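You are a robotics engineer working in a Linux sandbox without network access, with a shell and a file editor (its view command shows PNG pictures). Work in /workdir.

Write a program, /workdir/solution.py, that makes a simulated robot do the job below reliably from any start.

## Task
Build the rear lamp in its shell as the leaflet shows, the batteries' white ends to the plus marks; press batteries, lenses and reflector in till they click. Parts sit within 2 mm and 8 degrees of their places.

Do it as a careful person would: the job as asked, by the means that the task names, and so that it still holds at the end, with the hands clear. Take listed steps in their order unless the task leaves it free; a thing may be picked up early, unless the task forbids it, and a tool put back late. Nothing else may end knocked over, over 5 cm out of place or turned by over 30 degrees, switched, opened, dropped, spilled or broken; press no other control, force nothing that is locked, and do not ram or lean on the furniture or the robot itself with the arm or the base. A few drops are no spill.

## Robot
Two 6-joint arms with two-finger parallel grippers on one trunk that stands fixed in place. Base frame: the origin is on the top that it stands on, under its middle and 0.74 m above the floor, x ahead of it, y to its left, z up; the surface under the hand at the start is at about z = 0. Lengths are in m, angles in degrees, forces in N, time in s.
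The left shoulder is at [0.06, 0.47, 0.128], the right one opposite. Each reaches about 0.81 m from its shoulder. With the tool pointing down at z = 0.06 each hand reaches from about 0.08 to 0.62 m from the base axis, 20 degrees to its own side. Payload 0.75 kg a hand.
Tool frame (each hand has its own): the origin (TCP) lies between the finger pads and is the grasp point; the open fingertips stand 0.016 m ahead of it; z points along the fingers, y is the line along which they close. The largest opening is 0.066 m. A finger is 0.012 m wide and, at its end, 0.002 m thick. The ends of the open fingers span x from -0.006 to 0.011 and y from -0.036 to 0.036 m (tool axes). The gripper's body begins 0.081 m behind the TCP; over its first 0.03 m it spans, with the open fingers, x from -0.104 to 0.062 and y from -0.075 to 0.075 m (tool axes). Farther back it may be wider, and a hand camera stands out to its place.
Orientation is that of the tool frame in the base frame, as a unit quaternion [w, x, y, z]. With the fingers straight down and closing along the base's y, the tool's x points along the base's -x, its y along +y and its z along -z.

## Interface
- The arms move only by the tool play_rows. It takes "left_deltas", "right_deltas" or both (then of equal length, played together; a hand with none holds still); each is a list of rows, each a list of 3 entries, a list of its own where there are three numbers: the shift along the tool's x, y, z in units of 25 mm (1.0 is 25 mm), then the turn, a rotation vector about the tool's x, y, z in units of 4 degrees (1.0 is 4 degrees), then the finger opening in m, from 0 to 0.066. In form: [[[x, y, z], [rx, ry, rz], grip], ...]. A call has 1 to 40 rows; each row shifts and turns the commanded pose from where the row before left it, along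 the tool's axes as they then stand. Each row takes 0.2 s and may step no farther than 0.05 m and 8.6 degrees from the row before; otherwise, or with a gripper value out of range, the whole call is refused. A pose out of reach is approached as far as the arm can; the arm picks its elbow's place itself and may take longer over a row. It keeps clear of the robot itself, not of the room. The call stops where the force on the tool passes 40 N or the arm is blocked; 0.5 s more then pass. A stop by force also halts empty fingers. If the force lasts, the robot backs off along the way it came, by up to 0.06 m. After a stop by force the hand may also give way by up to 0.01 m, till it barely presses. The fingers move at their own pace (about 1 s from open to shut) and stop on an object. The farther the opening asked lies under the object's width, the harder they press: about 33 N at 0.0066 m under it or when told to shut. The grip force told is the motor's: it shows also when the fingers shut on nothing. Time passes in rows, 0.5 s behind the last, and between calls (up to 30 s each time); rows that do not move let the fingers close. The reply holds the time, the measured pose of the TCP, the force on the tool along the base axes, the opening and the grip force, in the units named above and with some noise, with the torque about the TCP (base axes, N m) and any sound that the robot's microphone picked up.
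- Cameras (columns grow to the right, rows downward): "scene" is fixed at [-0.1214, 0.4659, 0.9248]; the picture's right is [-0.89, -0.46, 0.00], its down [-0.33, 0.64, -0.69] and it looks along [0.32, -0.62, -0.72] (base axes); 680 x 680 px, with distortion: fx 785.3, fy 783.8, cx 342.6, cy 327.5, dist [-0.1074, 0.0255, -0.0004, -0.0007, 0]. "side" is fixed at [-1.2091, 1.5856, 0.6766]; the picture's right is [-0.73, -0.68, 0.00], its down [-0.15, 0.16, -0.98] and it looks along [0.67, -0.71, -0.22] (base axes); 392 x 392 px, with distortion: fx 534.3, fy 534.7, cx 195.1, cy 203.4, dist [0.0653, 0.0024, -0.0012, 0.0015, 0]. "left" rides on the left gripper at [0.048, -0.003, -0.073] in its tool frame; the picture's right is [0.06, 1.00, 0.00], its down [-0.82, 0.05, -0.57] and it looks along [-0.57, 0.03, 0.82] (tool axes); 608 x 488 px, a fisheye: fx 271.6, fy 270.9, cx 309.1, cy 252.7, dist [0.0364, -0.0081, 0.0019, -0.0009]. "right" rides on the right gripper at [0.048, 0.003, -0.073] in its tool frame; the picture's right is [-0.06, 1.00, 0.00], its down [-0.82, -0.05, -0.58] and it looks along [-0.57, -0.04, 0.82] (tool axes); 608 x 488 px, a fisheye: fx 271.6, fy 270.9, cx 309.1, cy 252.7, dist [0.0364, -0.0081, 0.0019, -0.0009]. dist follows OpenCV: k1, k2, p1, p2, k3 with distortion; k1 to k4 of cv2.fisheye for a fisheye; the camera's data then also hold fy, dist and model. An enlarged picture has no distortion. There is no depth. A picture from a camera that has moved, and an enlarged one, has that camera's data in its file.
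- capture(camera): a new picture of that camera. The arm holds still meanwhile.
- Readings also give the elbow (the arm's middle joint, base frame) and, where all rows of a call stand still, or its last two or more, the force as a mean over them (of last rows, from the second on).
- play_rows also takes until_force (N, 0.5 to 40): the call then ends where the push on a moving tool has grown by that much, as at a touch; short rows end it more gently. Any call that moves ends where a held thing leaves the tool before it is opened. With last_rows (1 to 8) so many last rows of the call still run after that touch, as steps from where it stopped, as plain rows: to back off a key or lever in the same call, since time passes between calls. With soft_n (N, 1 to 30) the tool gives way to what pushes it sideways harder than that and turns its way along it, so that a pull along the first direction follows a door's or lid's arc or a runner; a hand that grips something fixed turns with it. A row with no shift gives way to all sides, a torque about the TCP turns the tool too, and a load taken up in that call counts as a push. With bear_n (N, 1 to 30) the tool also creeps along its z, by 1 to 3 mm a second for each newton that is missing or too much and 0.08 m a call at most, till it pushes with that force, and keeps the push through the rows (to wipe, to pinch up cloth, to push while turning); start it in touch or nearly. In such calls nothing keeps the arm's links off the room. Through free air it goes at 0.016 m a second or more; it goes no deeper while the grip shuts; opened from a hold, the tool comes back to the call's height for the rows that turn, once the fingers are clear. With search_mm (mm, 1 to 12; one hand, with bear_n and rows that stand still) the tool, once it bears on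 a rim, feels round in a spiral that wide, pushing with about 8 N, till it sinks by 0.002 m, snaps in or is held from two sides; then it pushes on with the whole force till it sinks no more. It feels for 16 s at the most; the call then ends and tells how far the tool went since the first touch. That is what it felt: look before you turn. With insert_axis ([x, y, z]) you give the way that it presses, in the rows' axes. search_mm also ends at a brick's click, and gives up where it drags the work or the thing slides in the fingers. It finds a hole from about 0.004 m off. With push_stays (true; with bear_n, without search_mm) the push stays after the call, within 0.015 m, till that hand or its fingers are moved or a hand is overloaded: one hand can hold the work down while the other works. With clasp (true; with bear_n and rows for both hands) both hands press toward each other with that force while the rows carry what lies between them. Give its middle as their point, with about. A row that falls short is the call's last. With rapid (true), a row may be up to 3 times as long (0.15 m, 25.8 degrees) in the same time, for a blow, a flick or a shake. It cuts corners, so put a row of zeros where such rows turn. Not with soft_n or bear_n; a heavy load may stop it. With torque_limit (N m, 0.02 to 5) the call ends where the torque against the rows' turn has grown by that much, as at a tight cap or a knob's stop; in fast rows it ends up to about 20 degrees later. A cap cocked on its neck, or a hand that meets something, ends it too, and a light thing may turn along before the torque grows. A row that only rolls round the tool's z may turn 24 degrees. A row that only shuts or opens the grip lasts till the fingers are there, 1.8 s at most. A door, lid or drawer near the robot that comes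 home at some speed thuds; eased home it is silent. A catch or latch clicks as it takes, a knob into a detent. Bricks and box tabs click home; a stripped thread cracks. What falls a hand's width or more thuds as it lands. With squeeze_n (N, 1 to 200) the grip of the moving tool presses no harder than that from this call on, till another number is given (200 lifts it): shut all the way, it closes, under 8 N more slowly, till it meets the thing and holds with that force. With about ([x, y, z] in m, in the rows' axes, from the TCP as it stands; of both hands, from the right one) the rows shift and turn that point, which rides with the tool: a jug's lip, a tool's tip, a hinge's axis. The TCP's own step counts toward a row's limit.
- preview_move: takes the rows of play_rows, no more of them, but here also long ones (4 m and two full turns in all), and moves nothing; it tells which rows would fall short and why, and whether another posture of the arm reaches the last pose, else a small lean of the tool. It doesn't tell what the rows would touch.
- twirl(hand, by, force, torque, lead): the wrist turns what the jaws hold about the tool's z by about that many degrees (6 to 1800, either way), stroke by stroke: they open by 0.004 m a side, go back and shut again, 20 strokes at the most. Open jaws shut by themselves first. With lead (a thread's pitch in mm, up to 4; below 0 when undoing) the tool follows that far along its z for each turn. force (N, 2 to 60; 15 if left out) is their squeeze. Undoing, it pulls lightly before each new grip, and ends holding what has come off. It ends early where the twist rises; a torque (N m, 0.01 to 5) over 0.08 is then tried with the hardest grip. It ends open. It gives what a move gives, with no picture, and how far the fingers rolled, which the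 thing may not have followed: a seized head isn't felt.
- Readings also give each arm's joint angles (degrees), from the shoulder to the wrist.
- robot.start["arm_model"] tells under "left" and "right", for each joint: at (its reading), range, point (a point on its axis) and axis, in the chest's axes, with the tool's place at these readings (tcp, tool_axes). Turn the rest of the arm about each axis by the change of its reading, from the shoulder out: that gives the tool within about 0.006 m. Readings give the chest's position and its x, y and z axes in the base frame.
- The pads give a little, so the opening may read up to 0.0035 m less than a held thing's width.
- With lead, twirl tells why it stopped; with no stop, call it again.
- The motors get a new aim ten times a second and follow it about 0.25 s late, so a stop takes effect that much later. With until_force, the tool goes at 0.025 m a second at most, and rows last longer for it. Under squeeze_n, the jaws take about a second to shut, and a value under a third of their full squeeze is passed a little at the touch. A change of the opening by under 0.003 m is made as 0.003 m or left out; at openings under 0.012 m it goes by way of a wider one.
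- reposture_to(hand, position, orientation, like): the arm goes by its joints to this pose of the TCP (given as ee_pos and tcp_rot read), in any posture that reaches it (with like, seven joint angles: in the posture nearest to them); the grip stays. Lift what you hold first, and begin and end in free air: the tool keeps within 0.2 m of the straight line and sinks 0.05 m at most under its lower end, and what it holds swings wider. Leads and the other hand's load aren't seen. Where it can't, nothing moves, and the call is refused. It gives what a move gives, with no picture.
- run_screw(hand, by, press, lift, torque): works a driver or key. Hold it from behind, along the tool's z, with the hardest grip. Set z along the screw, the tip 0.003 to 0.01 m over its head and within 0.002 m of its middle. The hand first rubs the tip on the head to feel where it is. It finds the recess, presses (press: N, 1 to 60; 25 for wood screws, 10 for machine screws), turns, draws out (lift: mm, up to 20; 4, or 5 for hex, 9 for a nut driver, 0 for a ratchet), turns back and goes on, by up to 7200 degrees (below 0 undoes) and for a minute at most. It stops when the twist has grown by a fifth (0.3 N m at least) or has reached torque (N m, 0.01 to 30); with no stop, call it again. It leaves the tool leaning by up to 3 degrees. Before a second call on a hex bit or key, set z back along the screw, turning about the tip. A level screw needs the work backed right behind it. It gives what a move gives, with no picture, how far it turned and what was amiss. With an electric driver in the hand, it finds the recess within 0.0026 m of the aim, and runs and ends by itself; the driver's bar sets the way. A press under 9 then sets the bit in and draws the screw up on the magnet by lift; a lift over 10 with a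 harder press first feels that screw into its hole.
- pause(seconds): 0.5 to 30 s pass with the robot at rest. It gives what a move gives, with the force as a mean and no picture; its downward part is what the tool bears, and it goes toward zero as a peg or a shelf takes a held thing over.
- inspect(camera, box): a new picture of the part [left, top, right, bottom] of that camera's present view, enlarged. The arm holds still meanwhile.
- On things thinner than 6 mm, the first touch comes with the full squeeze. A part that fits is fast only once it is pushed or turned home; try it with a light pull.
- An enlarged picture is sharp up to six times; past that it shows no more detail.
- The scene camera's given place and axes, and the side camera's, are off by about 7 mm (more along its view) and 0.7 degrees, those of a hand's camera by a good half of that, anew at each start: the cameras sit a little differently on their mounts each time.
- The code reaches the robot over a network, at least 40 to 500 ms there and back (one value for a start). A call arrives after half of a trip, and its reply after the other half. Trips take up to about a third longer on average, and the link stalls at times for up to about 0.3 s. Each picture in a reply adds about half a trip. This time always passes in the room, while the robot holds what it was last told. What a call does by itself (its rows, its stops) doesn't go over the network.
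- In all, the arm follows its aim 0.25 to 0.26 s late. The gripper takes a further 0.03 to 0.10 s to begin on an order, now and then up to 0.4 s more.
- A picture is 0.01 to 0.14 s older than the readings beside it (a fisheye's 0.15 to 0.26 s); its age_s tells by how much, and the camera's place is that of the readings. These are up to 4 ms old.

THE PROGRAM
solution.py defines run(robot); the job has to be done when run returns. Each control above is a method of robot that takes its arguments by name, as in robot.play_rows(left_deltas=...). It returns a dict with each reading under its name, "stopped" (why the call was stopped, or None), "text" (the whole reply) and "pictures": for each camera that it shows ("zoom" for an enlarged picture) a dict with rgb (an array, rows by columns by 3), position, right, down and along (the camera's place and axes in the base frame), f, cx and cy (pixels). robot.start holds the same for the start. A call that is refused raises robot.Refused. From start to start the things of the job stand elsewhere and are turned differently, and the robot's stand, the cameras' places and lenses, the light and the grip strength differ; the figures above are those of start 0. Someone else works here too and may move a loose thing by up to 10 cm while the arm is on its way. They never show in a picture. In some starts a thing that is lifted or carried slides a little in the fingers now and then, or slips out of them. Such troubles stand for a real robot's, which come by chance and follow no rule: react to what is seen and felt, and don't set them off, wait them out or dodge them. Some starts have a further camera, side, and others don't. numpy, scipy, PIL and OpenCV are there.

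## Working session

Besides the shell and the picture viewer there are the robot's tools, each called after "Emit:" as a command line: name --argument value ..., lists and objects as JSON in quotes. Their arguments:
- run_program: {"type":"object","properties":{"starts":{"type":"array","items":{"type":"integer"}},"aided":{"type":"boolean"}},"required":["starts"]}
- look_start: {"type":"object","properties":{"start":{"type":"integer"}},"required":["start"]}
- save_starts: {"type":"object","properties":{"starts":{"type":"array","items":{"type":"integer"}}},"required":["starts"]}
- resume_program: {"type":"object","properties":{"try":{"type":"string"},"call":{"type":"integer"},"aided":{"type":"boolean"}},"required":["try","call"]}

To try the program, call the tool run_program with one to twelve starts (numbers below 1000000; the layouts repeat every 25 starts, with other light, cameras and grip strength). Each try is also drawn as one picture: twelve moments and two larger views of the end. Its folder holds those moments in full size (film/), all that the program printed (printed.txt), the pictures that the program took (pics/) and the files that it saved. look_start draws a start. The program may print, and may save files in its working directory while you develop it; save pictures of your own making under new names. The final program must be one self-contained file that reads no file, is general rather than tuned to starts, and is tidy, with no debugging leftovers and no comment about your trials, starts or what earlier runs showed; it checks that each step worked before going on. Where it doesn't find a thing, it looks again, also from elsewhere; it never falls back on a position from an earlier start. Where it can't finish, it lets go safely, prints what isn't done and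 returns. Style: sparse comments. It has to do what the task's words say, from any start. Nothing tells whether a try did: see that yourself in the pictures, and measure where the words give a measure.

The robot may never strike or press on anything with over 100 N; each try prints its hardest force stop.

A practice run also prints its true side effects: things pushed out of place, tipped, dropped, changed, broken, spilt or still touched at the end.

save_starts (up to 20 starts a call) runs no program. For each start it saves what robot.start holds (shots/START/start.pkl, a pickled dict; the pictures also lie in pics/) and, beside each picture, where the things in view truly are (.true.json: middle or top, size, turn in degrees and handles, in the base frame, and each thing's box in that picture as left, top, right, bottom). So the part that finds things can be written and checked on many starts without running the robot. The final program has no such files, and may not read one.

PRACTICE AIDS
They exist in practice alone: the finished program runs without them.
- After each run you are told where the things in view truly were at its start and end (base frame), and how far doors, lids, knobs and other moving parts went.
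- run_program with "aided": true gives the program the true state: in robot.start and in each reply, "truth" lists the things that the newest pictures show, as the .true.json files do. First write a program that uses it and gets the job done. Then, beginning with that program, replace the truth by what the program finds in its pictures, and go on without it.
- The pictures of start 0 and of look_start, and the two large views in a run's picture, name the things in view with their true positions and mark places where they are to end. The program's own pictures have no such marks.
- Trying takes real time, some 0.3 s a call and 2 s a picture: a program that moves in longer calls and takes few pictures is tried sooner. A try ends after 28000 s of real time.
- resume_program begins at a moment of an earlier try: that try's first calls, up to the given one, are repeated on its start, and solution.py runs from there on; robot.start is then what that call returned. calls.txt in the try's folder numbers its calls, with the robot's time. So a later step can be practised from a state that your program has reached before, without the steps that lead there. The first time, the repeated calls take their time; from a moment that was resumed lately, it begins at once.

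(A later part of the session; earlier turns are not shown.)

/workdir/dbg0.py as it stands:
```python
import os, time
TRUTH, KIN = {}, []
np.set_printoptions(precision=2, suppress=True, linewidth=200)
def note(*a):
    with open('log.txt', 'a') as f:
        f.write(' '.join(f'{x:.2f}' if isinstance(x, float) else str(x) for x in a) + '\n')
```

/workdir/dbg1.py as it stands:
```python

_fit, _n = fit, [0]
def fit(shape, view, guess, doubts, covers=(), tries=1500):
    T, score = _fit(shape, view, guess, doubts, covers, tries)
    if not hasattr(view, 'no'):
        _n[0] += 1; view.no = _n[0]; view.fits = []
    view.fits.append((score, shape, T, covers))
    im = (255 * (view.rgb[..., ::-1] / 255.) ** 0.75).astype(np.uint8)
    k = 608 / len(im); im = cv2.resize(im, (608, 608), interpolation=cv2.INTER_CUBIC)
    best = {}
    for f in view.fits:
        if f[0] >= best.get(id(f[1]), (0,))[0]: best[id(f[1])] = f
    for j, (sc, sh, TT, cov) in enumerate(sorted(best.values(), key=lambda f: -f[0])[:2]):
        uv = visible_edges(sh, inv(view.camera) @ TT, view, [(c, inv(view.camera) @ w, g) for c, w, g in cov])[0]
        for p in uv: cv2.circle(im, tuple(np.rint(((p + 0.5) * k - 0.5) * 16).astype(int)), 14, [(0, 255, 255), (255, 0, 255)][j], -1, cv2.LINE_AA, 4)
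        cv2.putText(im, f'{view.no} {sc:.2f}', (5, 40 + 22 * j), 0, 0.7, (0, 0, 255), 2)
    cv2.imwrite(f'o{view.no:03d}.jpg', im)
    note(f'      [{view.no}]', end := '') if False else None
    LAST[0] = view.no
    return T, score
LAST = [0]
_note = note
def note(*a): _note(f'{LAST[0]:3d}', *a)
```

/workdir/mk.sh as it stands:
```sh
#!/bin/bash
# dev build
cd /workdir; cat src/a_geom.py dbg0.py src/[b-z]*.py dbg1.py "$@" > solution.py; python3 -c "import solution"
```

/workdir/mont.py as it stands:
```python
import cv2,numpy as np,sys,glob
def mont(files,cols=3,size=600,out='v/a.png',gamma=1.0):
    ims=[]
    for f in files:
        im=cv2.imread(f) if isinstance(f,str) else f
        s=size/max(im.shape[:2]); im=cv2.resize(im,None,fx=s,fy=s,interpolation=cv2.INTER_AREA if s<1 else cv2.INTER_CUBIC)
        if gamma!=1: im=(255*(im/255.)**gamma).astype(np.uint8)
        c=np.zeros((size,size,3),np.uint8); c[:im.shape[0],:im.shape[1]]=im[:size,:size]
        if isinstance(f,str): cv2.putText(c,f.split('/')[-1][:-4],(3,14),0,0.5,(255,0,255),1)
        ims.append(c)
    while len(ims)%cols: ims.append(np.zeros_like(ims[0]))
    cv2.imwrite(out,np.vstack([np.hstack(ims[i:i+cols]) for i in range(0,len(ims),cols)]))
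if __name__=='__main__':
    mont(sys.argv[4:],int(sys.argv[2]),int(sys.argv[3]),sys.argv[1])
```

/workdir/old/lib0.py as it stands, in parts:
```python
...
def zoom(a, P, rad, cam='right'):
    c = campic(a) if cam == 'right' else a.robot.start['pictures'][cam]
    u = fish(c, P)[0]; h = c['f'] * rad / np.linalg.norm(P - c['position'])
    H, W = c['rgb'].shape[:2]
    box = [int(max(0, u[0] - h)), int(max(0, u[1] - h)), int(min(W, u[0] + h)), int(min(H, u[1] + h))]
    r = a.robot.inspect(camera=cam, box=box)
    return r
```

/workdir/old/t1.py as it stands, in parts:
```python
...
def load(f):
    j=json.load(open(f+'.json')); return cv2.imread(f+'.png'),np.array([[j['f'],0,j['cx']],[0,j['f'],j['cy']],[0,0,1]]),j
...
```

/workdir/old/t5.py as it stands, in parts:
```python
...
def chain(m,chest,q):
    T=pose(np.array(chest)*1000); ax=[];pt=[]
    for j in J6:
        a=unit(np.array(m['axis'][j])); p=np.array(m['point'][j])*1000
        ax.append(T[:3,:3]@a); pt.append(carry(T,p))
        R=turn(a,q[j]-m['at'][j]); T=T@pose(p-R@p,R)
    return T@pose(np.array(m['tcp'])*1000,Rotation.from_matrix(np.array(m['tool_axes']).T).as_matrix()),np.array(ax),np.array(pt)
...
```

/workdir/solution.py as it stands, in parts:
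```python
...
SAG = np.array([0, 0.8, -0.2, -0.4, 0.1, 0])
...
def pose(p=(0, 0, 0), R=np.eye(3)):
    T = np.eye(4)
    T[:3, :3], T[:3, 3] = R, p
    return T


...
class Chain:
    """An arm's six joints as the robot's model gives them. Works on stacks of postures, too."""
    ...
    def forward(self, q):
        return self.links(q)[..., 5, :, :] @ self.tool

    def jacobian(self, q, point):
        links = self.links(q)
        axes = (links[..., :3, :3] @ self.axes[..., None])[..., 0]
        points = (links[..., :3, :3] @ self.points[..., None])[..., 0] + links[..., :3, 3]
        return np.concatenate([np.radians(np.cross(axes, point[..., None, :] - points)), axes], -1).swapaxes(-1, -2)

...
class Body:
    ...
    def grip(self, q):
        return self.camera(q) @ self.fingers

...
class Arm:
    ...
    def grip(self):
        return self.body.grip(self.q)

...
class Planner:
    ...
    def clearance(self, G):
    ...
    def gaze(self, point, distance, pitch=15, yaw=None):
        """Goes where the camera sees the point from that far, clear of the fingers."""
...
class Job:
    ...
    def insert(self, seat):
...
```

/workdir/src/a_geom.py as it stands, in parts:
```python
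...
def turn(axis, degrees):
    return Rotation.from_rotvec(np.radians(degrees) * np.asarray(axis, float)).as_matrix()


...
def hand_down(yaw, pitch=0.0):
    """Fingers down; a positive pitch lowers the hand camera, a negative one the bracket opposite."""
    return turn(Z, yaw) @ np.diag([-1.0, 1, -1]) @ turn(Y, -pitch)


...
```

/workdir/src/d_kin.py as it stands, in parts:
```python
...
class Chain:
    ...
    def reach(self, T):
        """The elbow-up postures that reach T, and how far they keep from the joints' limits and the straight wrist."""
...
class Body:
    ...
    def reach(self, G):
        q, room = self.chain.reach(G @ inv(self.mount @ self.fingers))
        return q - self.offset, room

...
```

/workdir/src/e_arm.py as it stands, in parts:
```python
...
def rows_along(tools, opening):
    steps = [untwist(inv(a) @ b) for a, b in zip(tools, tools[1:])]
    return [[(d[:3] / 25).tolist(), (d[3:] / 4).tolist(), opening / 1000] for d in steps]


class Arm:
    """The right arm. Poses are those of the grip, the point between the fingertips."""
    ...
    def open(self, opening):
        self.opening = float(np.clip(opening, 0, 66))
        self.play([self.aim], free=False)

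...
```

```bash
cd /workdir; awk '/find side/{c++} c>=3' runs/015_start2/log.txt | grep -v -e ' shell ' | cut -c1-110 | tail -n +22 | head -50; echo; awk '/find side/{c++} c>=2' runs/015_start7/log.txt | head -5;  tail -12 runs/015_start7/log.txt | grep side; python3 -c "
import numpy as np
np.set_printoptions(precision=1,suppress=True,linewidth=200)
print(np.load('runs/015_start5/kin.npy')[-3:,:6])"; ls runs/015_start5/film
```

```text
 95     low 7.83 [ 1.9  -0.1   0.18 -0.23 -0.36] [0.7 0.1 9.1]
 95     low 7.94 [-0.14 -0.26 -0.17 -0.05 -0.09] [ 5.7  0.8 -3.5]
 95     low 7.82 [-0.66 -0.11 -0.   -0.13 -0.1 ] [ 0.3 -0.6  5.3]
 95     low 7.72 [-0.34 -0.03  0.35 -0.08 -0.07] [-7.2 -2.2 11.8]
 97   held 0.85 [ 0.    0.01  0.03  0.01  0.06 -0.01]
 97     low 13.79 [-1.42 -0.9  -0.33  0.42 -0.09] [ 1.1  0.  -6.1]
 97     low 13.18 [ 0.5   0.14  0.05 -0.61  0.33] [-1.6  0.   2.9]
 97     low 11.21 [ 0.28 -0.3  -0.16 -0.29  0.1 ] [ 0.4 -0.3  3.1]
 97     low 8.41 [-0.82 -0.29 -0.16 -0.15  0.18] [ 0.9 -0.7  3.9]
 97     low 8.41 [-0.82 -0.29 -0.16 -0.15  0.18] [ 0.9 -0.7  3.9]
 97     low 8.11 [-0.33  0.01  0.1   0.13 -0.17] [-3.9 -3.2 10.7]
 97     low 7.93 [-0.35  0.12  0.2   0.2  -0.21] [-6.2 -3.8 11.2]
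 97     low 7.89 [-0.25  0.23  0.06  0.14 -0.04] [-6.2 -1.9  9.6]
 97     low 7.90 [-0.15  0.23  0.04  0.17 -0.08] [-6.  -3.1 10.2]
 99   held 0.86 [ 0.07 -0.01 -0.17 -0.04 -0.11  0.06]
 99     low 14.81 [-0.36 -1.01 -0.38 -0.52 -0.02] [ 3.7  0.3 -3.6]
 99     low 12.18 [-1.4  -0.35 -0.08 -0.18  0.27] [-5.6 -0.5  1.7]
 99     low 10.32 [ 1.29 -0.36 -0.15 -0.4  -0.03] [-2.7 -0.8  1.2]
 99     low 8.62 [ 1.12 -0.3   0.02 -0.64  0.19] [ 1.1 -1.6  4.8]
 99     low 13.66 [-0.   -0.09  0.07 -0.12 -0.12] [ 2.4 -0.1 -4.9]
 99     low 13.35 [ 0.96  0.97  0.02 -0.72  0.04] [-0.7 -0.6  2.9]
 99     low 10.87 [-0.23  1.   -0.13 -0.31  0.17] [-1.4 -0.1  2.5]
 99     low 8.86 [-0.21  0.35  0.29  0.08  0.17] [-5.8 -0.5  4.8]
 99     low 8.86 [-0.21  0.35  0.29  0.08  0.17] [-5.8 -0.5  4.8]
 99     low 8.35 [ 0.86  0.84  0.39 -0.43  0.37] [ 1.1 -0.4  7.3]
 99     low 8.79 [ 0.26  0.18 -0.04  0.03 -0.03] [ 5.  0. -2.]
 99     low 8.39 [ 0.29  0.26  0.14 -0.59  0.02] [-0.1 -1.1  7.9]
 99     low 8.43 [ 0.39  0.16  0.01 -0.45  0.16] [-4.8 -0.1  6.8]
 99     low 8.44 [ 0.48  0.23  0.35 -0.07  0.03] [-6.3 -1.6 10.9]
 99     low 8.64 [-0.07 -0.44 -0.22  0.29 -0.27] [ 2.8  0.  -3.7]
 99     low 7.74 [ 0.36 -0.01 -0.29 -0.27 -0.03] [-0.4  0.9  3.3]
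 99     low 5.53 [ 0.43 -0.04 -0.15 -0.28  0.08] [ 0.9 -0.5  4.1]
 99     low 2.75 [-0.53 -0.36  0.02  0.16  0.09] [ 1.3 -1.6  3.2]
 99     low 0.76 [ 0.57 -0.04  0.17 -0.23 -0.21] [ 0.2 -0.8  4.6]
 99     low 0.76 [0. 0. 0. 0. 0.] [ 0.2 -0.8  4.6]
 99     low 0.42 [ 0.14  0.01  0.15 -0.37  0.24] [-2.2 -3.9 10.9]
 99     low 0.05 [ 0.19  0.1   0.46 -0.34  0.2 ] [-4.6 -5.8 17.4]
 99     low -0.05 [ 0.2   0.21  0.45 -0.36  0.13] [-6.8 -9.2 21.9]
 99     low -0.19 [ 0.2   0.26  0.33 -0.23  0.14] [-11.5  -7.6  24.2]
 99     low -0.43 [ 0.34  0.41  0.18 -0.22  0.07] [-13.2 -11.2  29.7]
101   fitted 0.73 [-0.14  0.46  1.67 -0.21 -1.83  0.17] [ -0.14 -61.14  15.67]
101     low 11.10 [ 1.87  0.09  0.17 -0.33  0.09] [ 0.3 -0.2  3.4]
101     low 8.42 [-0.06 -0.29  0.1  -0.23  0.16] [0.8 0.6 3.2]
101     low 5.53 [ 0.49  0.21  0.04 -0.16  0.15] [-1.1 -0.1  2.9]
101     low 4.12 [ 0.98  0.7   0.19 -0.31  0.14] [0.  0.5 3. ]
101     low 2.31 [ 0.75  0.53  0.17 -0.3   0.15] [0.3 0.1 3.3]
101     low -0.94 [-0.29 -0.07 -0.17  0.16 -0.31] [0.5 0.2 2.4]
101     low -2.52 [ 0.68  0.3  -0.02 -0.07 -0.26] [-0.6  0.4  2.8]
101     low -3.26 [ 1.6   0.5   0.18 -0.29  0.14] [1.  0.9 7.7]
101     low -3.38 [ 2.34  0.34  0.23 -0.45 -0.39] [ 0.3 -0.1 10.5]

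 85 find side lens [0.21] [-11.     2.93   0.81   0.74  -0.31  -0.82]
 85 side lens [ 183.55 -150.86    7.63] cost 8.06 tilt 40.66
 85   restage 8.55 [ 344.73 -355.18    7.31]
 86   over 0.20 [-1.95  0.39  0.24  0.75 -0.69  0.56]
 86 TROUBLE the side lens has gone
 86 TROUBLE the side lens has gone
 86 side lens [0.351, -0.36, 0.007] -71.00 90 [0.004, 0.01]
 86 side lens [0.202, -0.157, 0.007] -151.00 90 [0.004, 0.01]
[[ 41.6  16.6 106.1   1.1  61.  -49.3]
 [ 41.6  15.1 104.7   1.   63.7 -48.9]
 [ 46.3   5.9 110.7 -13.   55.9  53.3]]
00_0s.png
01_13s.png
02_20s.png
03_38s.png
04_51s.png
05_64s.png
06_70s.png
07_85s.png
08_98s.png
09_111s.png
10_119s.png
11_130s.png
```

```bash
cd /workdir; awk '/find side/{c++} c>=3' runs/015_start2/log.txt | cut -c1-110 | tail -n 26 | head -16; python3 -c "
from mont import *
import glob
fs=['runs/015_start2/o%03d.jpg'%i for i in (89,98,99,101,103)]+['runs/015_start5/film/11_130s.png']
mont(fs,3,560)"
```

```text
101     low 2.31 [ 0.75  0.53  0.17 -0.3   0.15] [0.3 0.1 3.3]
101     low -0.94 [-0.29 -0.07 -0.17  0.16 -0.31] [0.5 0.2 2.4]
101     low -2.52 [ 0.68  0.3  -0.02 -0.07 -0.26] [-0.6  0.4  2.8]
101     low -3.26 [ 1.6   0.5   0.18 -0.29  0.14] [1.  0.9 7.7]
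101     low -3.38 [ 2.34  0.34  0.23 -0.45 -0.39] [ 0.3 -0.1 10.5]
101     low -3.47 [ 2.06  0.45  0.25 -0.51 -0.16] [ 4.1  1.8 15.2]
101     low -3.70 [ 1.04  0.35  0.35 -0.15  0.25] [ 0.  -0.9 15.9]
101     low -3.73 [ 1.05  0.39  0.09 -0.33  0.1 ] [-2.9 -2.4 19.8]
101     low -3.83 [ 1.44  0.42  0.15 -0.43  0.09] [ 0.3 -1.  24.4]
101     low -3.94 [ 1.64  0.44  0.18 -0.48  0.08] [-0.9 -1.9 28.6]
102   shell 0.55 [ 0.05  0.19 -0.34 -0.03  0.57 -0.01]
103   fitted 0.74 [-0.47  0.61  1.12  0.01  0.14  0.1 ] [ -0.47 -60.99  15.12]
104 find side lens [0.02] [-4.74  1.64 -2.    3.01  2.35 -1.23]
104 side lens [ 346.12 -365.42    9.71] cost 5.43 tilt 46.20
105   over 0.02 [ 2.49 -3.24 -1.8   0.87  1.07 -0.74]
105 TROUBLE the side lens has gone
```

View /workdir/v/a.png

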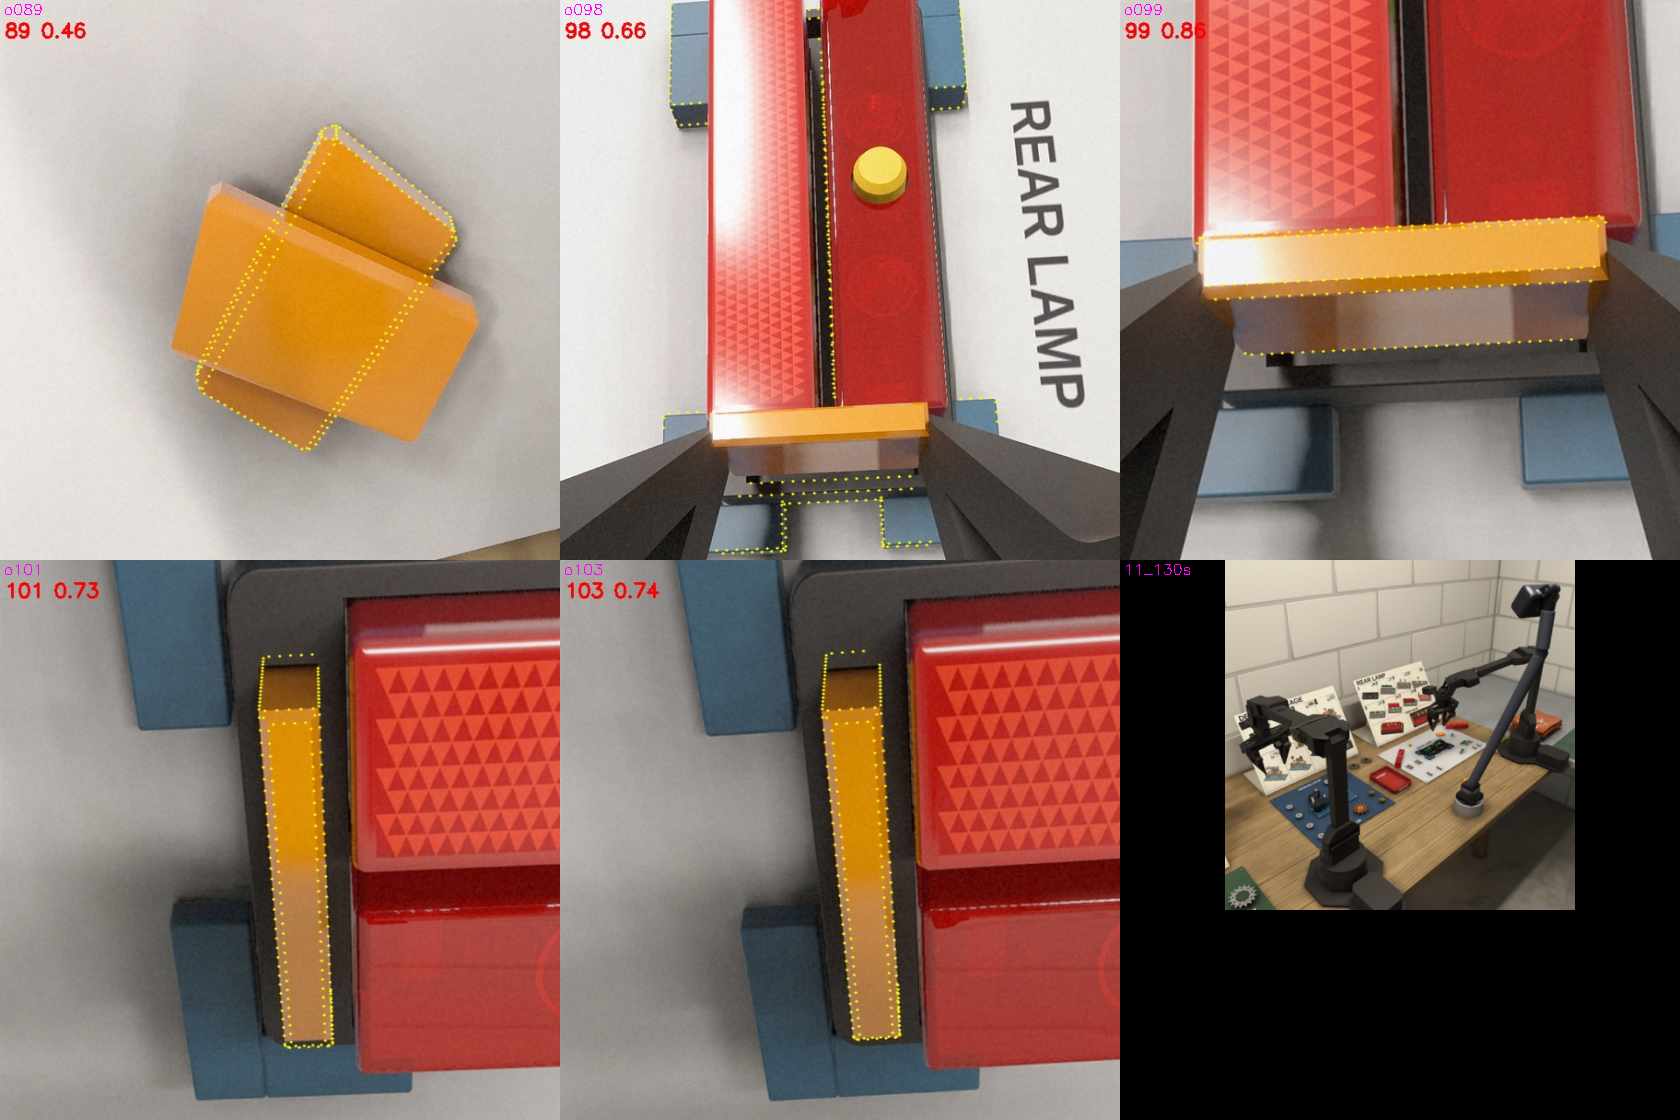

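```bash
cd /workdir; tail -10 runs/015_start2/log.txt; grep -c snap runs/015_start2/log.txt; grep -n -B1 snap runs/015_start7/log.txt | cut -c1-120; python3 - <<'E'
import pickle
d=pickle.load(open('runs/015_start2/survey.pkl','rb'))
for v in d['views'][:9]:
    for t in v['truth']:
        if t['name']=='side lens': print(t); break
    else: continue
    break
E
```

```text
105 circuit board [0.344, -0.21, 0.018] -90.00 0 [0.012, 0.025]
105 mirror cup [0.344, -0.232, 0.019] -150.00 0 [0.014, 0.024]
105 mirror cup [0.344, -0.188, 0.019] 45.00 0 [0.014, 0.024]
105 lamp button [0.344, -0.21, 0.027] -60.00 0 [0.021, 0.033]
105 battery [0.317, -0.234, 0.016] -90.00 1 [0.01, 0.021]
105 side lens [0.331, -0.271, 0.018] -90.00 180 [0.007, 0.029]
105 battery [0.317, -0.185, 0.017] -90.00 1 [0.011, 0.022]
105 side lens [0.421, -0.338, 0.007] -139.00 90 [0.004, 0.01]
105 lamp lens [0.344, -0.209, 0.018] -90.00 0 [0.007, 0.029]
105 reflector [0.317, -0.209, 0.018] 90.00 0 [0.007, 0.029]
4
133- 51     low 3.54 [0.65 0.28 0.24 0.02 0.15] [-1.6 -2.8  7. ]
134: 51    REPLY ['heard: snap'] None
--
160- 60     low 2.70 [ 0.19 -0.06  0.11 -0.08 -0.16] [-0.4 -1.5  6.9]
161: 60    REPLY ['heard: snap'] None
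--
246- 79     low -0.52 [ 0.82  1.42  0.3  -0.24 -0.09] [-3.2 -2.4 22.2]
247: 79    REPLY ['heard: snap'] None
{'name': 'side lens', 'centre': [0.254, -0.024, 0.007], 'size': [0.006, 0.039, 0.022], 'yaw': -104.0, 'tilt': 90, 'foot_top_z': [0.004, 0.01]}
```

```bash
cd /workdir; awk '/find lamp/{c++} /find refl/{c=0} c>=1' runs/015_start7/log.txt | cut -c1-110 | tail -n 38; awk '/find batt/{c++} /find lamp/{c=0} c>=1' runs/015_start7/log.txt | grep fitted;  awk '/find batt/{c++} /find lamp/{c=0} c>=1' runs/015_start2/log.txt | grep fitted
```

```text
 65   held 0.55 [-0.34 -0.28  0.51 -0.2  -0.66 -0.28]
 66   shell 0.68 [-0.5   0.1   0.14 -0.09 -1.16  0.04]
 67   held 0.61 [-0.44  0.07  0.39  0.2   0.6   0.23]
 68   shell 0.67 [-0.5   0.07  0.1   0.02 -1.29 -0.04]
 69   held 0.56 [ 0.58  0.11 -0.4   0.17 -0.1   0.04]
 69     low 14.13 [-0.48 -0.28 -0.14  0.05  0.09] [ 5.1  6.5 -1.3]
 69     low 12.11 [ 0.75 -0.89 -0.16 -0.03  0.08] [-1.1 -0.8  1.5]
 69     low 11.27 [ 0.26  0.3  -0.01 -0.17  0.13] [0.6 0.6 3.4]
 69     low 8.70 [-0.33  0.46  0.27 -0.06  0.19] [0.9 1.3 2.9]
 69     low 8.70 [-0.33  0.46  0.27 -0.06  0.19] [0.9 1.3 2.9]
 69     low 6.62 [-0.17 -0.04  0.16  0.06 -0.08] [0.2 0.3 3.6]
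 69     low 3.74 [ 0.55 -0.84 -0.33 -0.07  0.03] [ 0.6 -0.3  1.9]
 69     low 3.33 [ 0.89 -0.58 -0.27 -0.22 -0.01] [-0.8 -1.6  7.7]
 69     low 3.41 [ 0.75 -0.25  0.3  -0.1   0.04] [4.5 4.  2.8]
 69     low 3.29 [ 0.67 -0.17  0.33 -0.23  0.04] [-0.4 -1.4  6.5]
 69     low 2.14 [ 0.86  0.1   0.32 -0.21  0.05] [-3.  -3.5  5.9]
 69     low 0.85 [ 0.93  0.65 -0.37 -0.26  0.14] [-4.1 -4.4  6.1]
 69     low 0.85 [0. 0. 0. 0. 0.] [-4.1 -4.4  6.1]
 69     low 0.74 [ 0.12  0.08 -0.04 -0.03  0.03] [-2.3 -4.8 10.3]
 69     low 0.63 [ 0.35  0.19  0.02 -0.08  0.03] [-4.7 -4.7 18.7]
 69     low 0.62 [ 0.38  0.31  0.06 -0.14 -0.02] [-2.9 -3.5 20.4]
 69     low 0.52 [ 0.37  0.39  0.12 -0.2  -0.02] [-5.1 -4.1 24.6]
 69     low 0.11 [ 0.65  0.43  0.3  -0.4  -0.08] [-4.7 -4.8 28.6]
 70   shell 0.67 [ 0.42  0.31  0.07 -0.46  0.17 -0.03]
 70   fitted 0.66 [ 0.62 -1.11  2.15 -2.52  2.47  0.64] [14.37 -1.11  5.15]
 70     low 10.55 [-0.06  1.27  0.06 -0.03  0.03] [-0.8  0.4  1.8]
 70     low 9.57 [ 0.65  1.12  0.15 -0.02 -0.01] [0.  0.2 3. ]
 70     low 7.47 [ 1.06 -0.58  0.13 -0.01 -0.03] [0.5 0.  3.7]
 70     low 5.35 [ 0.81 -0.74  0.11 -0.12 -0.03] [0.5 0.6 3.9]
 70     low 3.06 [ 0.73 -0.87  0.11 -0.12 -0.03] [ 0.6 -0.3  2.8]
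 70     low 2.06 [-0.16  0.09  0.12 -0.13 -0.04] [-0.8 -1.6  8.9]
 70     low 1.96 [-0.06  0.19  0.11 -0.17 -0.01] [-3.7 -4.  12.2]
 70     low 1.68 [ 0.01  0.28 -0.04 -0.04 -0.1 ] [-7.8 -5.9 17.9]
 70     low 1.58 [ 0.1   0.47 -0.05 -0.07 -0.21] [-5.6 -3.2 23.1]
 70     low 1.67 [ 0.24  0.8   0.05 -0.13 -0.36] [-6.7 -4.9 26.7]
 70     low 1.65 [ 0.28  0.8   0.13 -0.24 -0.35] [-6.6 -2.8 28.8]
 71   shell 0.67 [ 0.32  0.52 -0.09 -0.39  0.33 -0.05]
 71   fitted 0.73 [-0.23 -1.91  4.44 -2.94  0.44  0.29] [13.52 -1.91  7.44]
 53   fitted 0.78 [ 0.12 -0.16  0.3   0.15  0.   -0.43] [-13.63 -24.66  11.8 ]
 62   fitted 0.82 [-0.05 -0.08  0.99 -0.27  0.   -0.97] [-13.8   24.42  12.49]
 53   fitted 0.74 [ 0.26 -0.18 -0.56 -0.37  0.   -0.54] [-13.49 -24.68  10.94]
 62   fitted 0.83 [ 0.04 -0.11  0.81 -0.24  0.   -0.16] [-13.71  24.39  12.31]
```

```bash
cd /workdir; python3 - <<'E'
from mont import *
import glob,re
def zooms(run): return sorted(glob.glob(f'runs/{run}/pics/*zoom.png'))
z=zooms('015_start2'); print(len(z))
# overlay n = zoom index n-1 plus 9 survey views after the first 9
f=lambda n: z[n-1+9]
mont([f(81),f(82),f(83),f(85),f(86),f(93)],3,608)
E
```

```text
115
```

View /workdir/v/a.png

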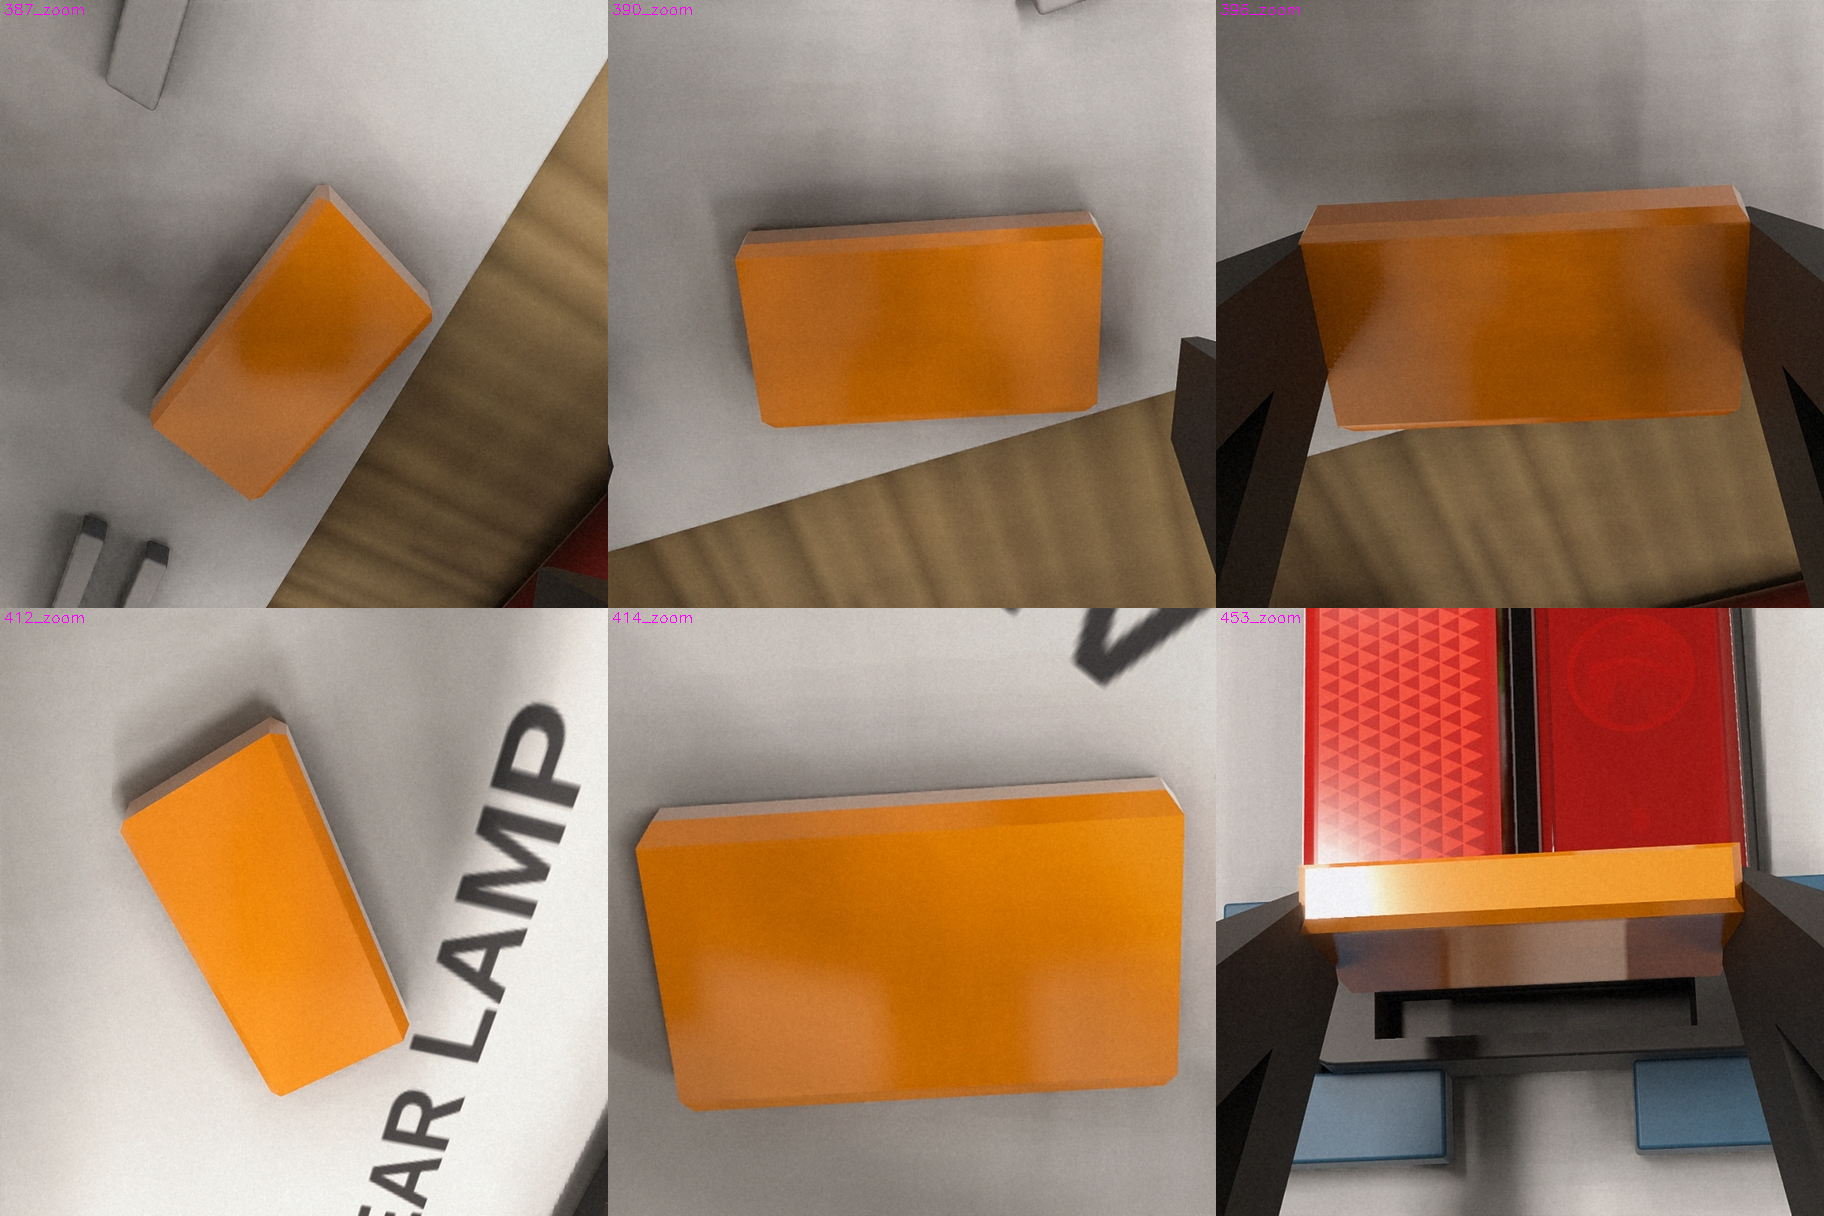

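```bash
cd /workdir; tail -10 runs/015_start7/log.txt; grep 'fitted' runs/015_start7/log.txt | head -4; python3 -c "
from mont import *
import glob
fs=['runs/015_start7/o%03d.jpg'%i for i in (63,68,69,70,71,80)]
mont(fs,3,600)"
```

```text
 86 circuit board [0.344, -0.21, 0.018] -90.00 0 [0.012, 0.025]
 86 mirror cup [0.344, -0.232, 0.019] -44.00 0 [0.014, 0.024]
 86 mirror cup [0.344, -0.188, 0.019] 46.00 0 [0.014, 0.024]
 86 lamp button [0.344, -0.209, 0.027] -150.00 0 [0.021, 0.033]
 86 battery [0.316, -0.234, 0.016] -90.00 2 [0.01, 0.022]
 86 side lens [0.351, -0.36, 0.007] -71.00 90 [0.004, 0.01]
 86 battery [0.317, -0.185, 0.017] -90.00 2 [0.011, 0.022]
 86 side lens [0.202, -0.157, 0.007] -151.00 90 [0.004, 0.01]
 86 lamp lens [0.344, -0.21, 0.019] -90.00 0 [0.008, 0.03]
 86 reflector [0.316, -0.21, 0.018] 90.00 0 [0.007, 0.029]
 17   fitted 0.68 [ 0.13  0.26 -0.22  0.31 -2.42 -0.2 ] [13.88  0.26  7.78]
 26   fitted 0.80 [-0.49 -0.82  0.24  0.28 -0.17 -0.  ] [ 13.24 -22.57   9.5 ]
 35   fitted 0.81 [-0.58 -0.28 -0.17 -0.06 -0.13  0.  ] [13.31 21.97  9.33]
 44   fitted 0.71 [-0.46 -0.65  0.95 -0.17  0.21 -0.  ] [13.06 -0.44 17.22]
```

View /workdir/v/a.png

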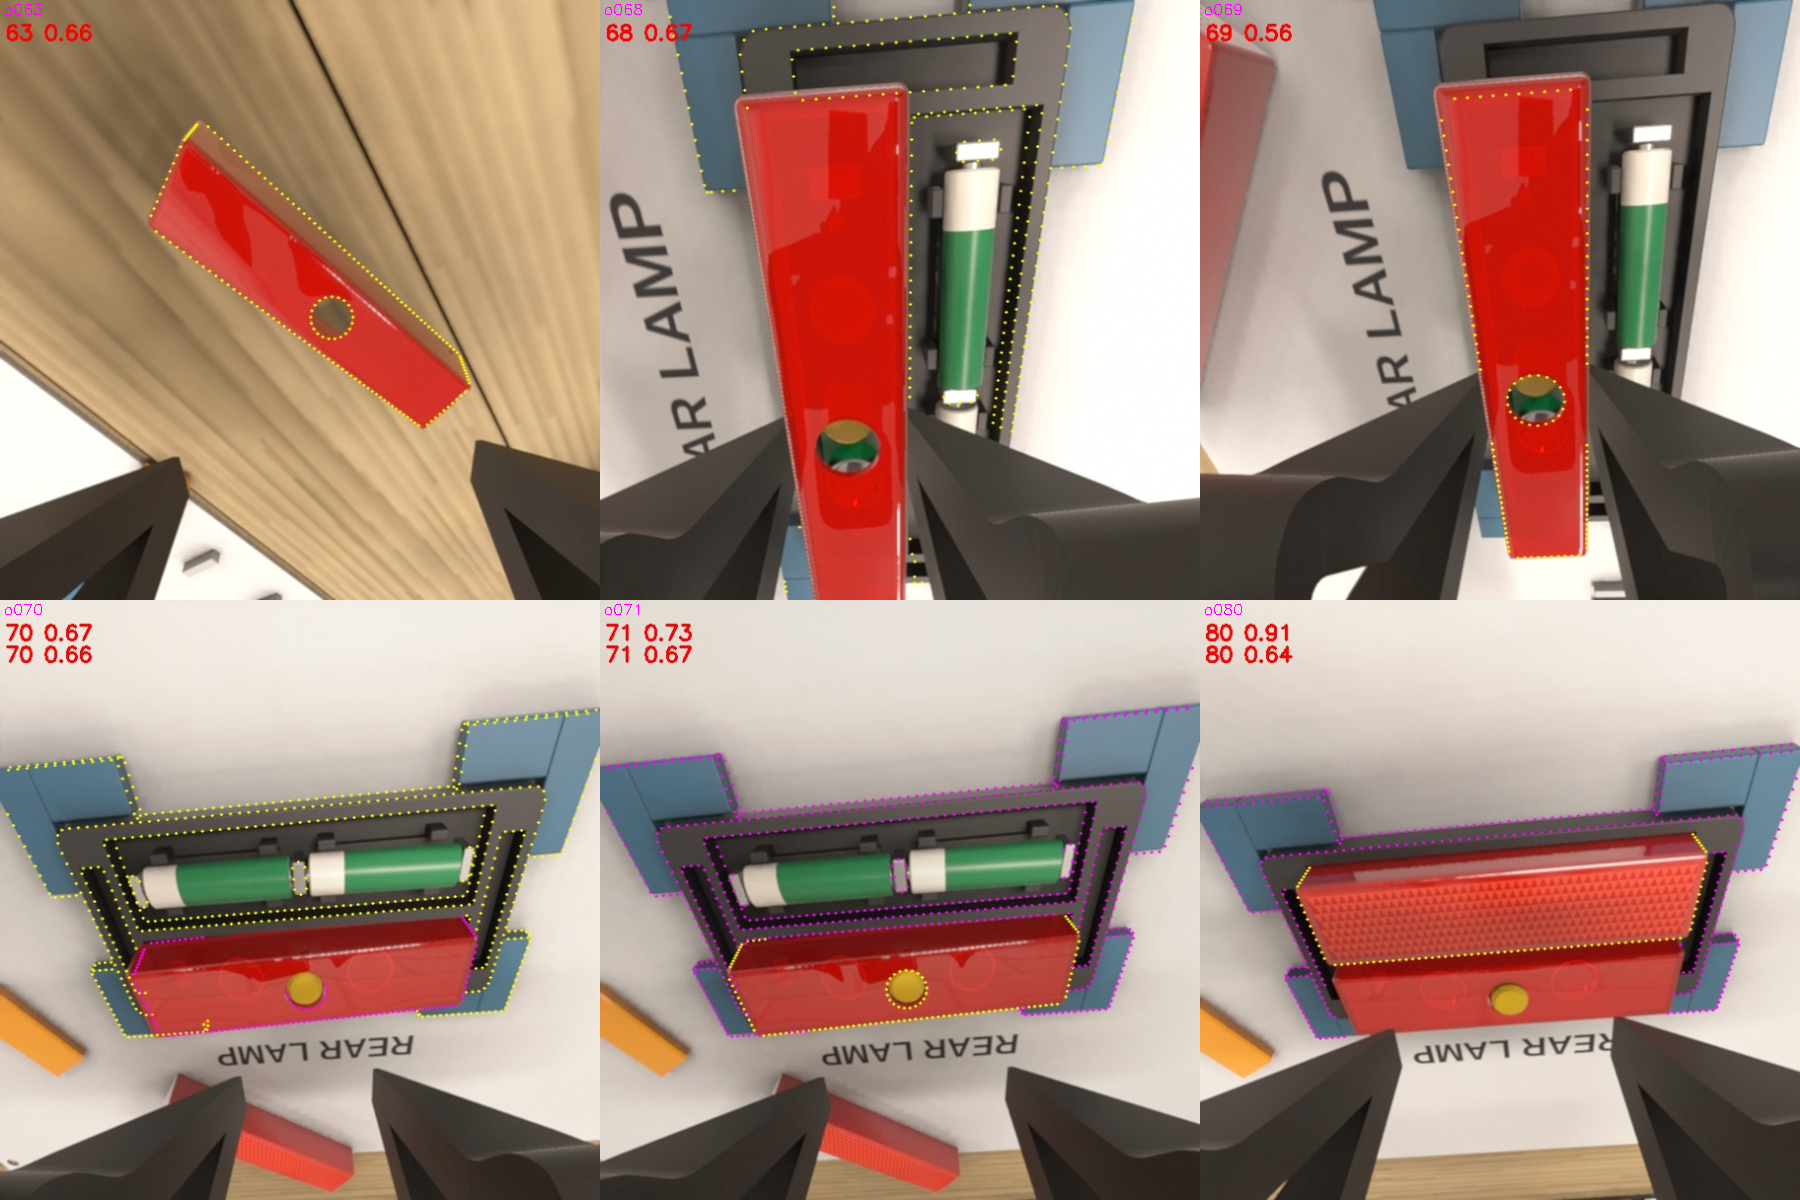

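```bash
cd /workdir; cat > u7.py <<'E'
import pickle, numpy as np
from solution import *
import solution as S
class R: pass
r=R(); r.start=pickle.load(open('shots/5/start.pkl','rb'))
job=Job(r); job.body.shell=pose((330,-210,4))
arm=job.arm
arm.q=np.array([41.6,15.1,104.7,1,63.7,-48.9]); arm.aim=arm.q-SAG
print(arm.chain.limits.T, arm.chain.points)
def play(aims,**k):
    for i,a in enumerate(aims):
        G=arm.body.grip(a); print(i+1,a,G[:3,3],G[:3,2],G[:3,0],job.plan.clearance(G))
arm.play=play
job.plan.gaze(np.array([135,-376,5.]),135)
E
python3 u7.py; python3 - <<'E'
import numpy as np,glob,pickle,sys
sys.path.insert(0,'/workdir')
from solution import *
ch=Chain(pickle.load(open('/workdir/shots/2/start.pkl','rb')),'right')
K=np.concatenate([np.load(f'/workdir/runs/015_start{s}/kin.npy') for s in (2,7)])
q,aim,F,M,free=K[:,:6],K[:,6:12],K[:,12:15],K[:,15:18],K[:,18]
T=ch.forward(q); J=ch.jacobian(q,T[:,:3,3])
tau=np.einsum('nij,ni->nj',J[:,:3],F)/np.radians(1)/1000+np.einsum('nij,ni->nj',J[:,3:],M)
e=q-aim
for j in range(6):
    A=np.c_[tau[:,j],np.ones(len(q))]; c=np.linalg.lstsq(A,e[:,j],rcond=None)[0]
    print(j,'deg/Nm, off',c,'res',np.std(e[:,j]-A@c).round(3),'e sd',e[:,j].std().round(3),'tau sd',tau[:,j].std().round(2), 'ac', np.corrcoef((e[:,j]-A@c)[1:],(e[:,j]-A@c)[:-1])[0,1].round(2))
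E
```

```text
[[-175. -104.    2. -175. -105. -175.]
 [ 175.   70.  178.  175.  126.  175.]] [[  60.1 -470.1   80. ]
 [  60.1 -470.1  128. ]
 [  45.3 -477.1  433.4]
 [ 214.8 -396.9  502.9]
 [ 299.6 -356.8  537.6]
 [ 298.4 -357.5  432.8]]
1 [ 41.6   11.96 103.02   1.27  67.12 -48.69] [ 344.77 -215.3    66.88] [-0.04 -0.01 -1.  ] [-0.   -1.    0.01] 117.37458972667616
2 [ 40.05   9.45 106.29   2.63  68.3  -55.96] [ 332.53 -233.14   68.85] [-0.08 -0.01 -1.  ] [ 0.09 -1.    0.  ] 118.07993900998923
3 [ 38.38   6.72 109.91   3.94  69.19 -64.23] [ 319.43 -251.35   70.22] [-0.12 -0.01 -0.99] [ 0.19 -0.98 -0.01] 117.53936826029059
4 [ 36.7    4.   113.52   5.26  70.07 -72.49] [ 305.34 -268.58   71.23] [-0.16 -0.01 -0.99] [ 0.29 -0.96 -0.04] 116.09711017259181
5 [ 35.03   1.28 117.13   6.57  70.95 -80.73] [ 290.33 -284.75   71.86] [-0.19 -0.   -0.98] [ 0.38 -0.92 -0.07] 113.84028466058078
6 [ 33.36  -1.43 120.73   7.87  71.83 -88.95] [ 274.49 -299.81   72.12] [-0.23  0.01 -0.97] [ 0.47 -0.87 -0.12] 110.87474689985629
7 [ 31.7   -4.14 124.32   9.18  72.71 -97.15] [ 257.93 -313.7    72.01] [-0.27  0.02 -0.96] [ 0.55 -0.82 -0.17] 107.32036419499593
8 [  30.04   -6.83  127.9    10.48   73.59 -105.32] [ 240.73 -326.38   71.52] [-0.3   0.03 -0.95] [ 0.62 -0.75 -0.22] 103.3062154045736
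9 [  28.39   -9.52  131.46   11.77   74.46 -113.47] [ 223.   -337.81   70.68] [-0.33  0.04 -0.94] [ 0.68 -0.68 -0.27] 84.5376177902798
10 [  26.74  -12.2   135.01   13.06   75.32 -121.58] [ 204.85 -347.98   69.47] [-0.36  0.06 -0.93] [ 0.74 -0.59 -0.33] 66.95979369809555
11 [  25.1   -14.86  138.55   14.34   76.19 -129.66] [ 186.39 -356.88   67.91] [-0.4   0.08 -0.91] [ 0.78 -0.5  -0.38] 50.87664618457839
12 [  23.47  -17.52  142.07   15.62   77.05 -137.71] [ 167.7  -364.49   66.02] [-0.42  0.1  -0.9 ] [ 0.81 -0.4  -0.43] 36.22873411690415
13 [  21.85  -20.16  145.58   16.9    77.91 -145.71] [ 148.91 -370.82   63.79] [-0.45  0.13 -0.88] [ 0.83 -0.3  -0.47] 22.90282595878034
14 [  20.61  -20.42  148.6    17.92   77.46 -152.07] [ 134.   -375.09   56.1 ] [-0.48  0.14 -0.86] [ 0.83 -0.23 -0.5 ] 14.324694424347243
0 deg/Nm, off [ 0.17 -0.03] res 0.2 e sd 0.205 tau sd 0.27 ac 0.5
1 deg/Nm, off [0.28 0.69] res 0.414 e sd 0.698 tau sd 2.02 ac 0.39
2 deg/Nm, off [ 0.2 -0.2] res 0.287 e sd 0.387 tau sd 1.33 ac 0.36
3 deg/Nm, off [ 0.18 -0.38] res 0.253 e sd 0.254 tau sd 0.15 ac 0.49
4 deg/Nm, off [0.15 0.17] res 0.281 e sd 0.304 tau sd 0.77 ac 0.31
5 deg/Nm, off [ 2.32 -0.01] res 0.293 e sd 0.314 tau sd 0.05 ac 0.33
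```

```bash
cd /workdir; cat > x3.py <<'E'

def run(robot):
    import pickle
    arm = Arm(robot); out = []
    rng = np.random.default_rng(0)
    for centre, dirs in (((60, -470), (0, 80)), ((0, 0), (-85, -10))):
        for n in range(130 if centre[0] else 50):
            a = rng.uniform(*dirs); yaw = rng.uniform(-180, 180); pitch = rng.choice([0, 15, -15, 30, -30, 45, -45]); z = rng.choice([20, 20, 60, 100])
            u = turn(Z, a) @ X
            tools = np.array([pose(np.r_[centre, z] + r * u, hand_down(yaw, pitch)) for r in np.arange(250, 30, -6)])
            q, room = arm.chain.reach(tools)
            if room[0] < 5: continue
            mid = arm.chain.forward(np.linspace(arm.q, q[0], 4)[:-1])
            try: r = robot.preview_move(right_deltas=rows_along(np.r_[mid, tools], 40))
            except robot.Refused as e: r = dict(text='REFUSED ' + str(e))
            out.append((centre, a, yaw, pitch, z, tools, q, room, r['text']))
    pickle.dump(out, open('prev.pkl', 'wb'))
    print(len(out)); print(out[0][-1][:900]); print(list(r))
E
./mk.sh x3.py
```

```text
(no output)
```

Emit:
run_program --starts '[5]' --aided true

```text
start 5: the program ran to its end; ended at 42 s after 170 calls; force stops 0; side effects: none; picture: runs/016_start5/film.png
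truly, at the start (base frame, m): circuit board middle [0.229, -0.167, 0.01], turned -24.0 degrees; mirror cup middle [0.135, -0.376, 0.005], turned 42.0 degrees; mirror cup middle [0.355, -0.359, 0.009], turned 85.0 degrees; lamp button middle [0.425, -0.157, 0.01], turned 107.0 degrees; battery middle [0.239, -0.281, 0.009], turned -68.0 degrees; side lens middle [0.094, -0.117, 0.003], turned 32.0 degrees; battery middle [0.279, -0.346, 0.009], turned -88.0 degrees; side lens middle [0.4, -0.33, 0.007], turned 157.0 degrees; lamp lens middle [0.373, -0.044, 0.015], turned -53.0 degrees; reflector middle [0.394, -0.442, 0.014], turned 56.0 degrees; new jockey wheel middle [0.238, 0.355, 0.015], turned -90.0 degrees; cage plate middle [0.44, 0.222, 0.014], turned -90.0 degrees; new jockey wheel middle [0.238, 0.27, 0.015], turned -90.0 degrees; leaflet middle [0.629, 0.25, 0.133], turned -90.0 degrees; thumb nut middle [0.277, 0.188, 0.013], turned -90.0 degrees; lamp shell middle [0.33, -0.21, 0.012], turned -90.0 degrees
truly, at the end (base frame, m): circuit board middle [0.229, -0.167, 0.01], turned -24.0 degrees; mirror cup middle [0.135, -0.376, 0.005], turned 42.0 degrees; mirror cup middle [0.355, -0.359, 0.009], turned 85.0 degrees; lamp button middle [0.425, -0.157, 0.01], turned 107.0 degrees; battery middle [0.239, -0.281, 0.009], turned -68.0 degrees; side lens middle [0.094, -0.117, 0.003], turned 32.0 degrees; battery middle [0.279, -0.346, 0.009], turned -88.0 degrees; side lens middle [0.4, -0.33, 0.007], turned 157.0 degrees; lamp lens middle [0.373, -0.044, 0.015], turned -53.0 degrees; reflector middle [0.394, -0.442, 0.014], turned 56.0 degrees; new jockey wheel middle [0.238, 0.355, 0.015], turned -90.0 degrees; cage plate middle [0.44, 0.222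, 0.014], turned -90.0 degrees; new jockey wheel middle [0.238, 0.27, 0.015], turned -90.0 degrees; leaflet middle [0.629, 0.25, 0.133], turned -90.0 degrees; thumb nut middle [0.277, 0.188, 0.013], turned -90.0 degrees; lamp shell middle [0.33, -0.21, 0.012], turned -90.0 degrees
170
right hand would fall short: row 16, 17, 18, 19, 20, 21, 22, 23, 24, 25, 26, 27, 28, 29, 30, 31, 32, 33, 34, 35, 36, 37, 38, 39 (row 16: the arm would meet the robot's body; short by 0.007 m and 0.0 degrees; no clear posture reaches the last pose from here)
['stopped', 'text', 'right hand would fall short', 'truth', 'pictures']
```

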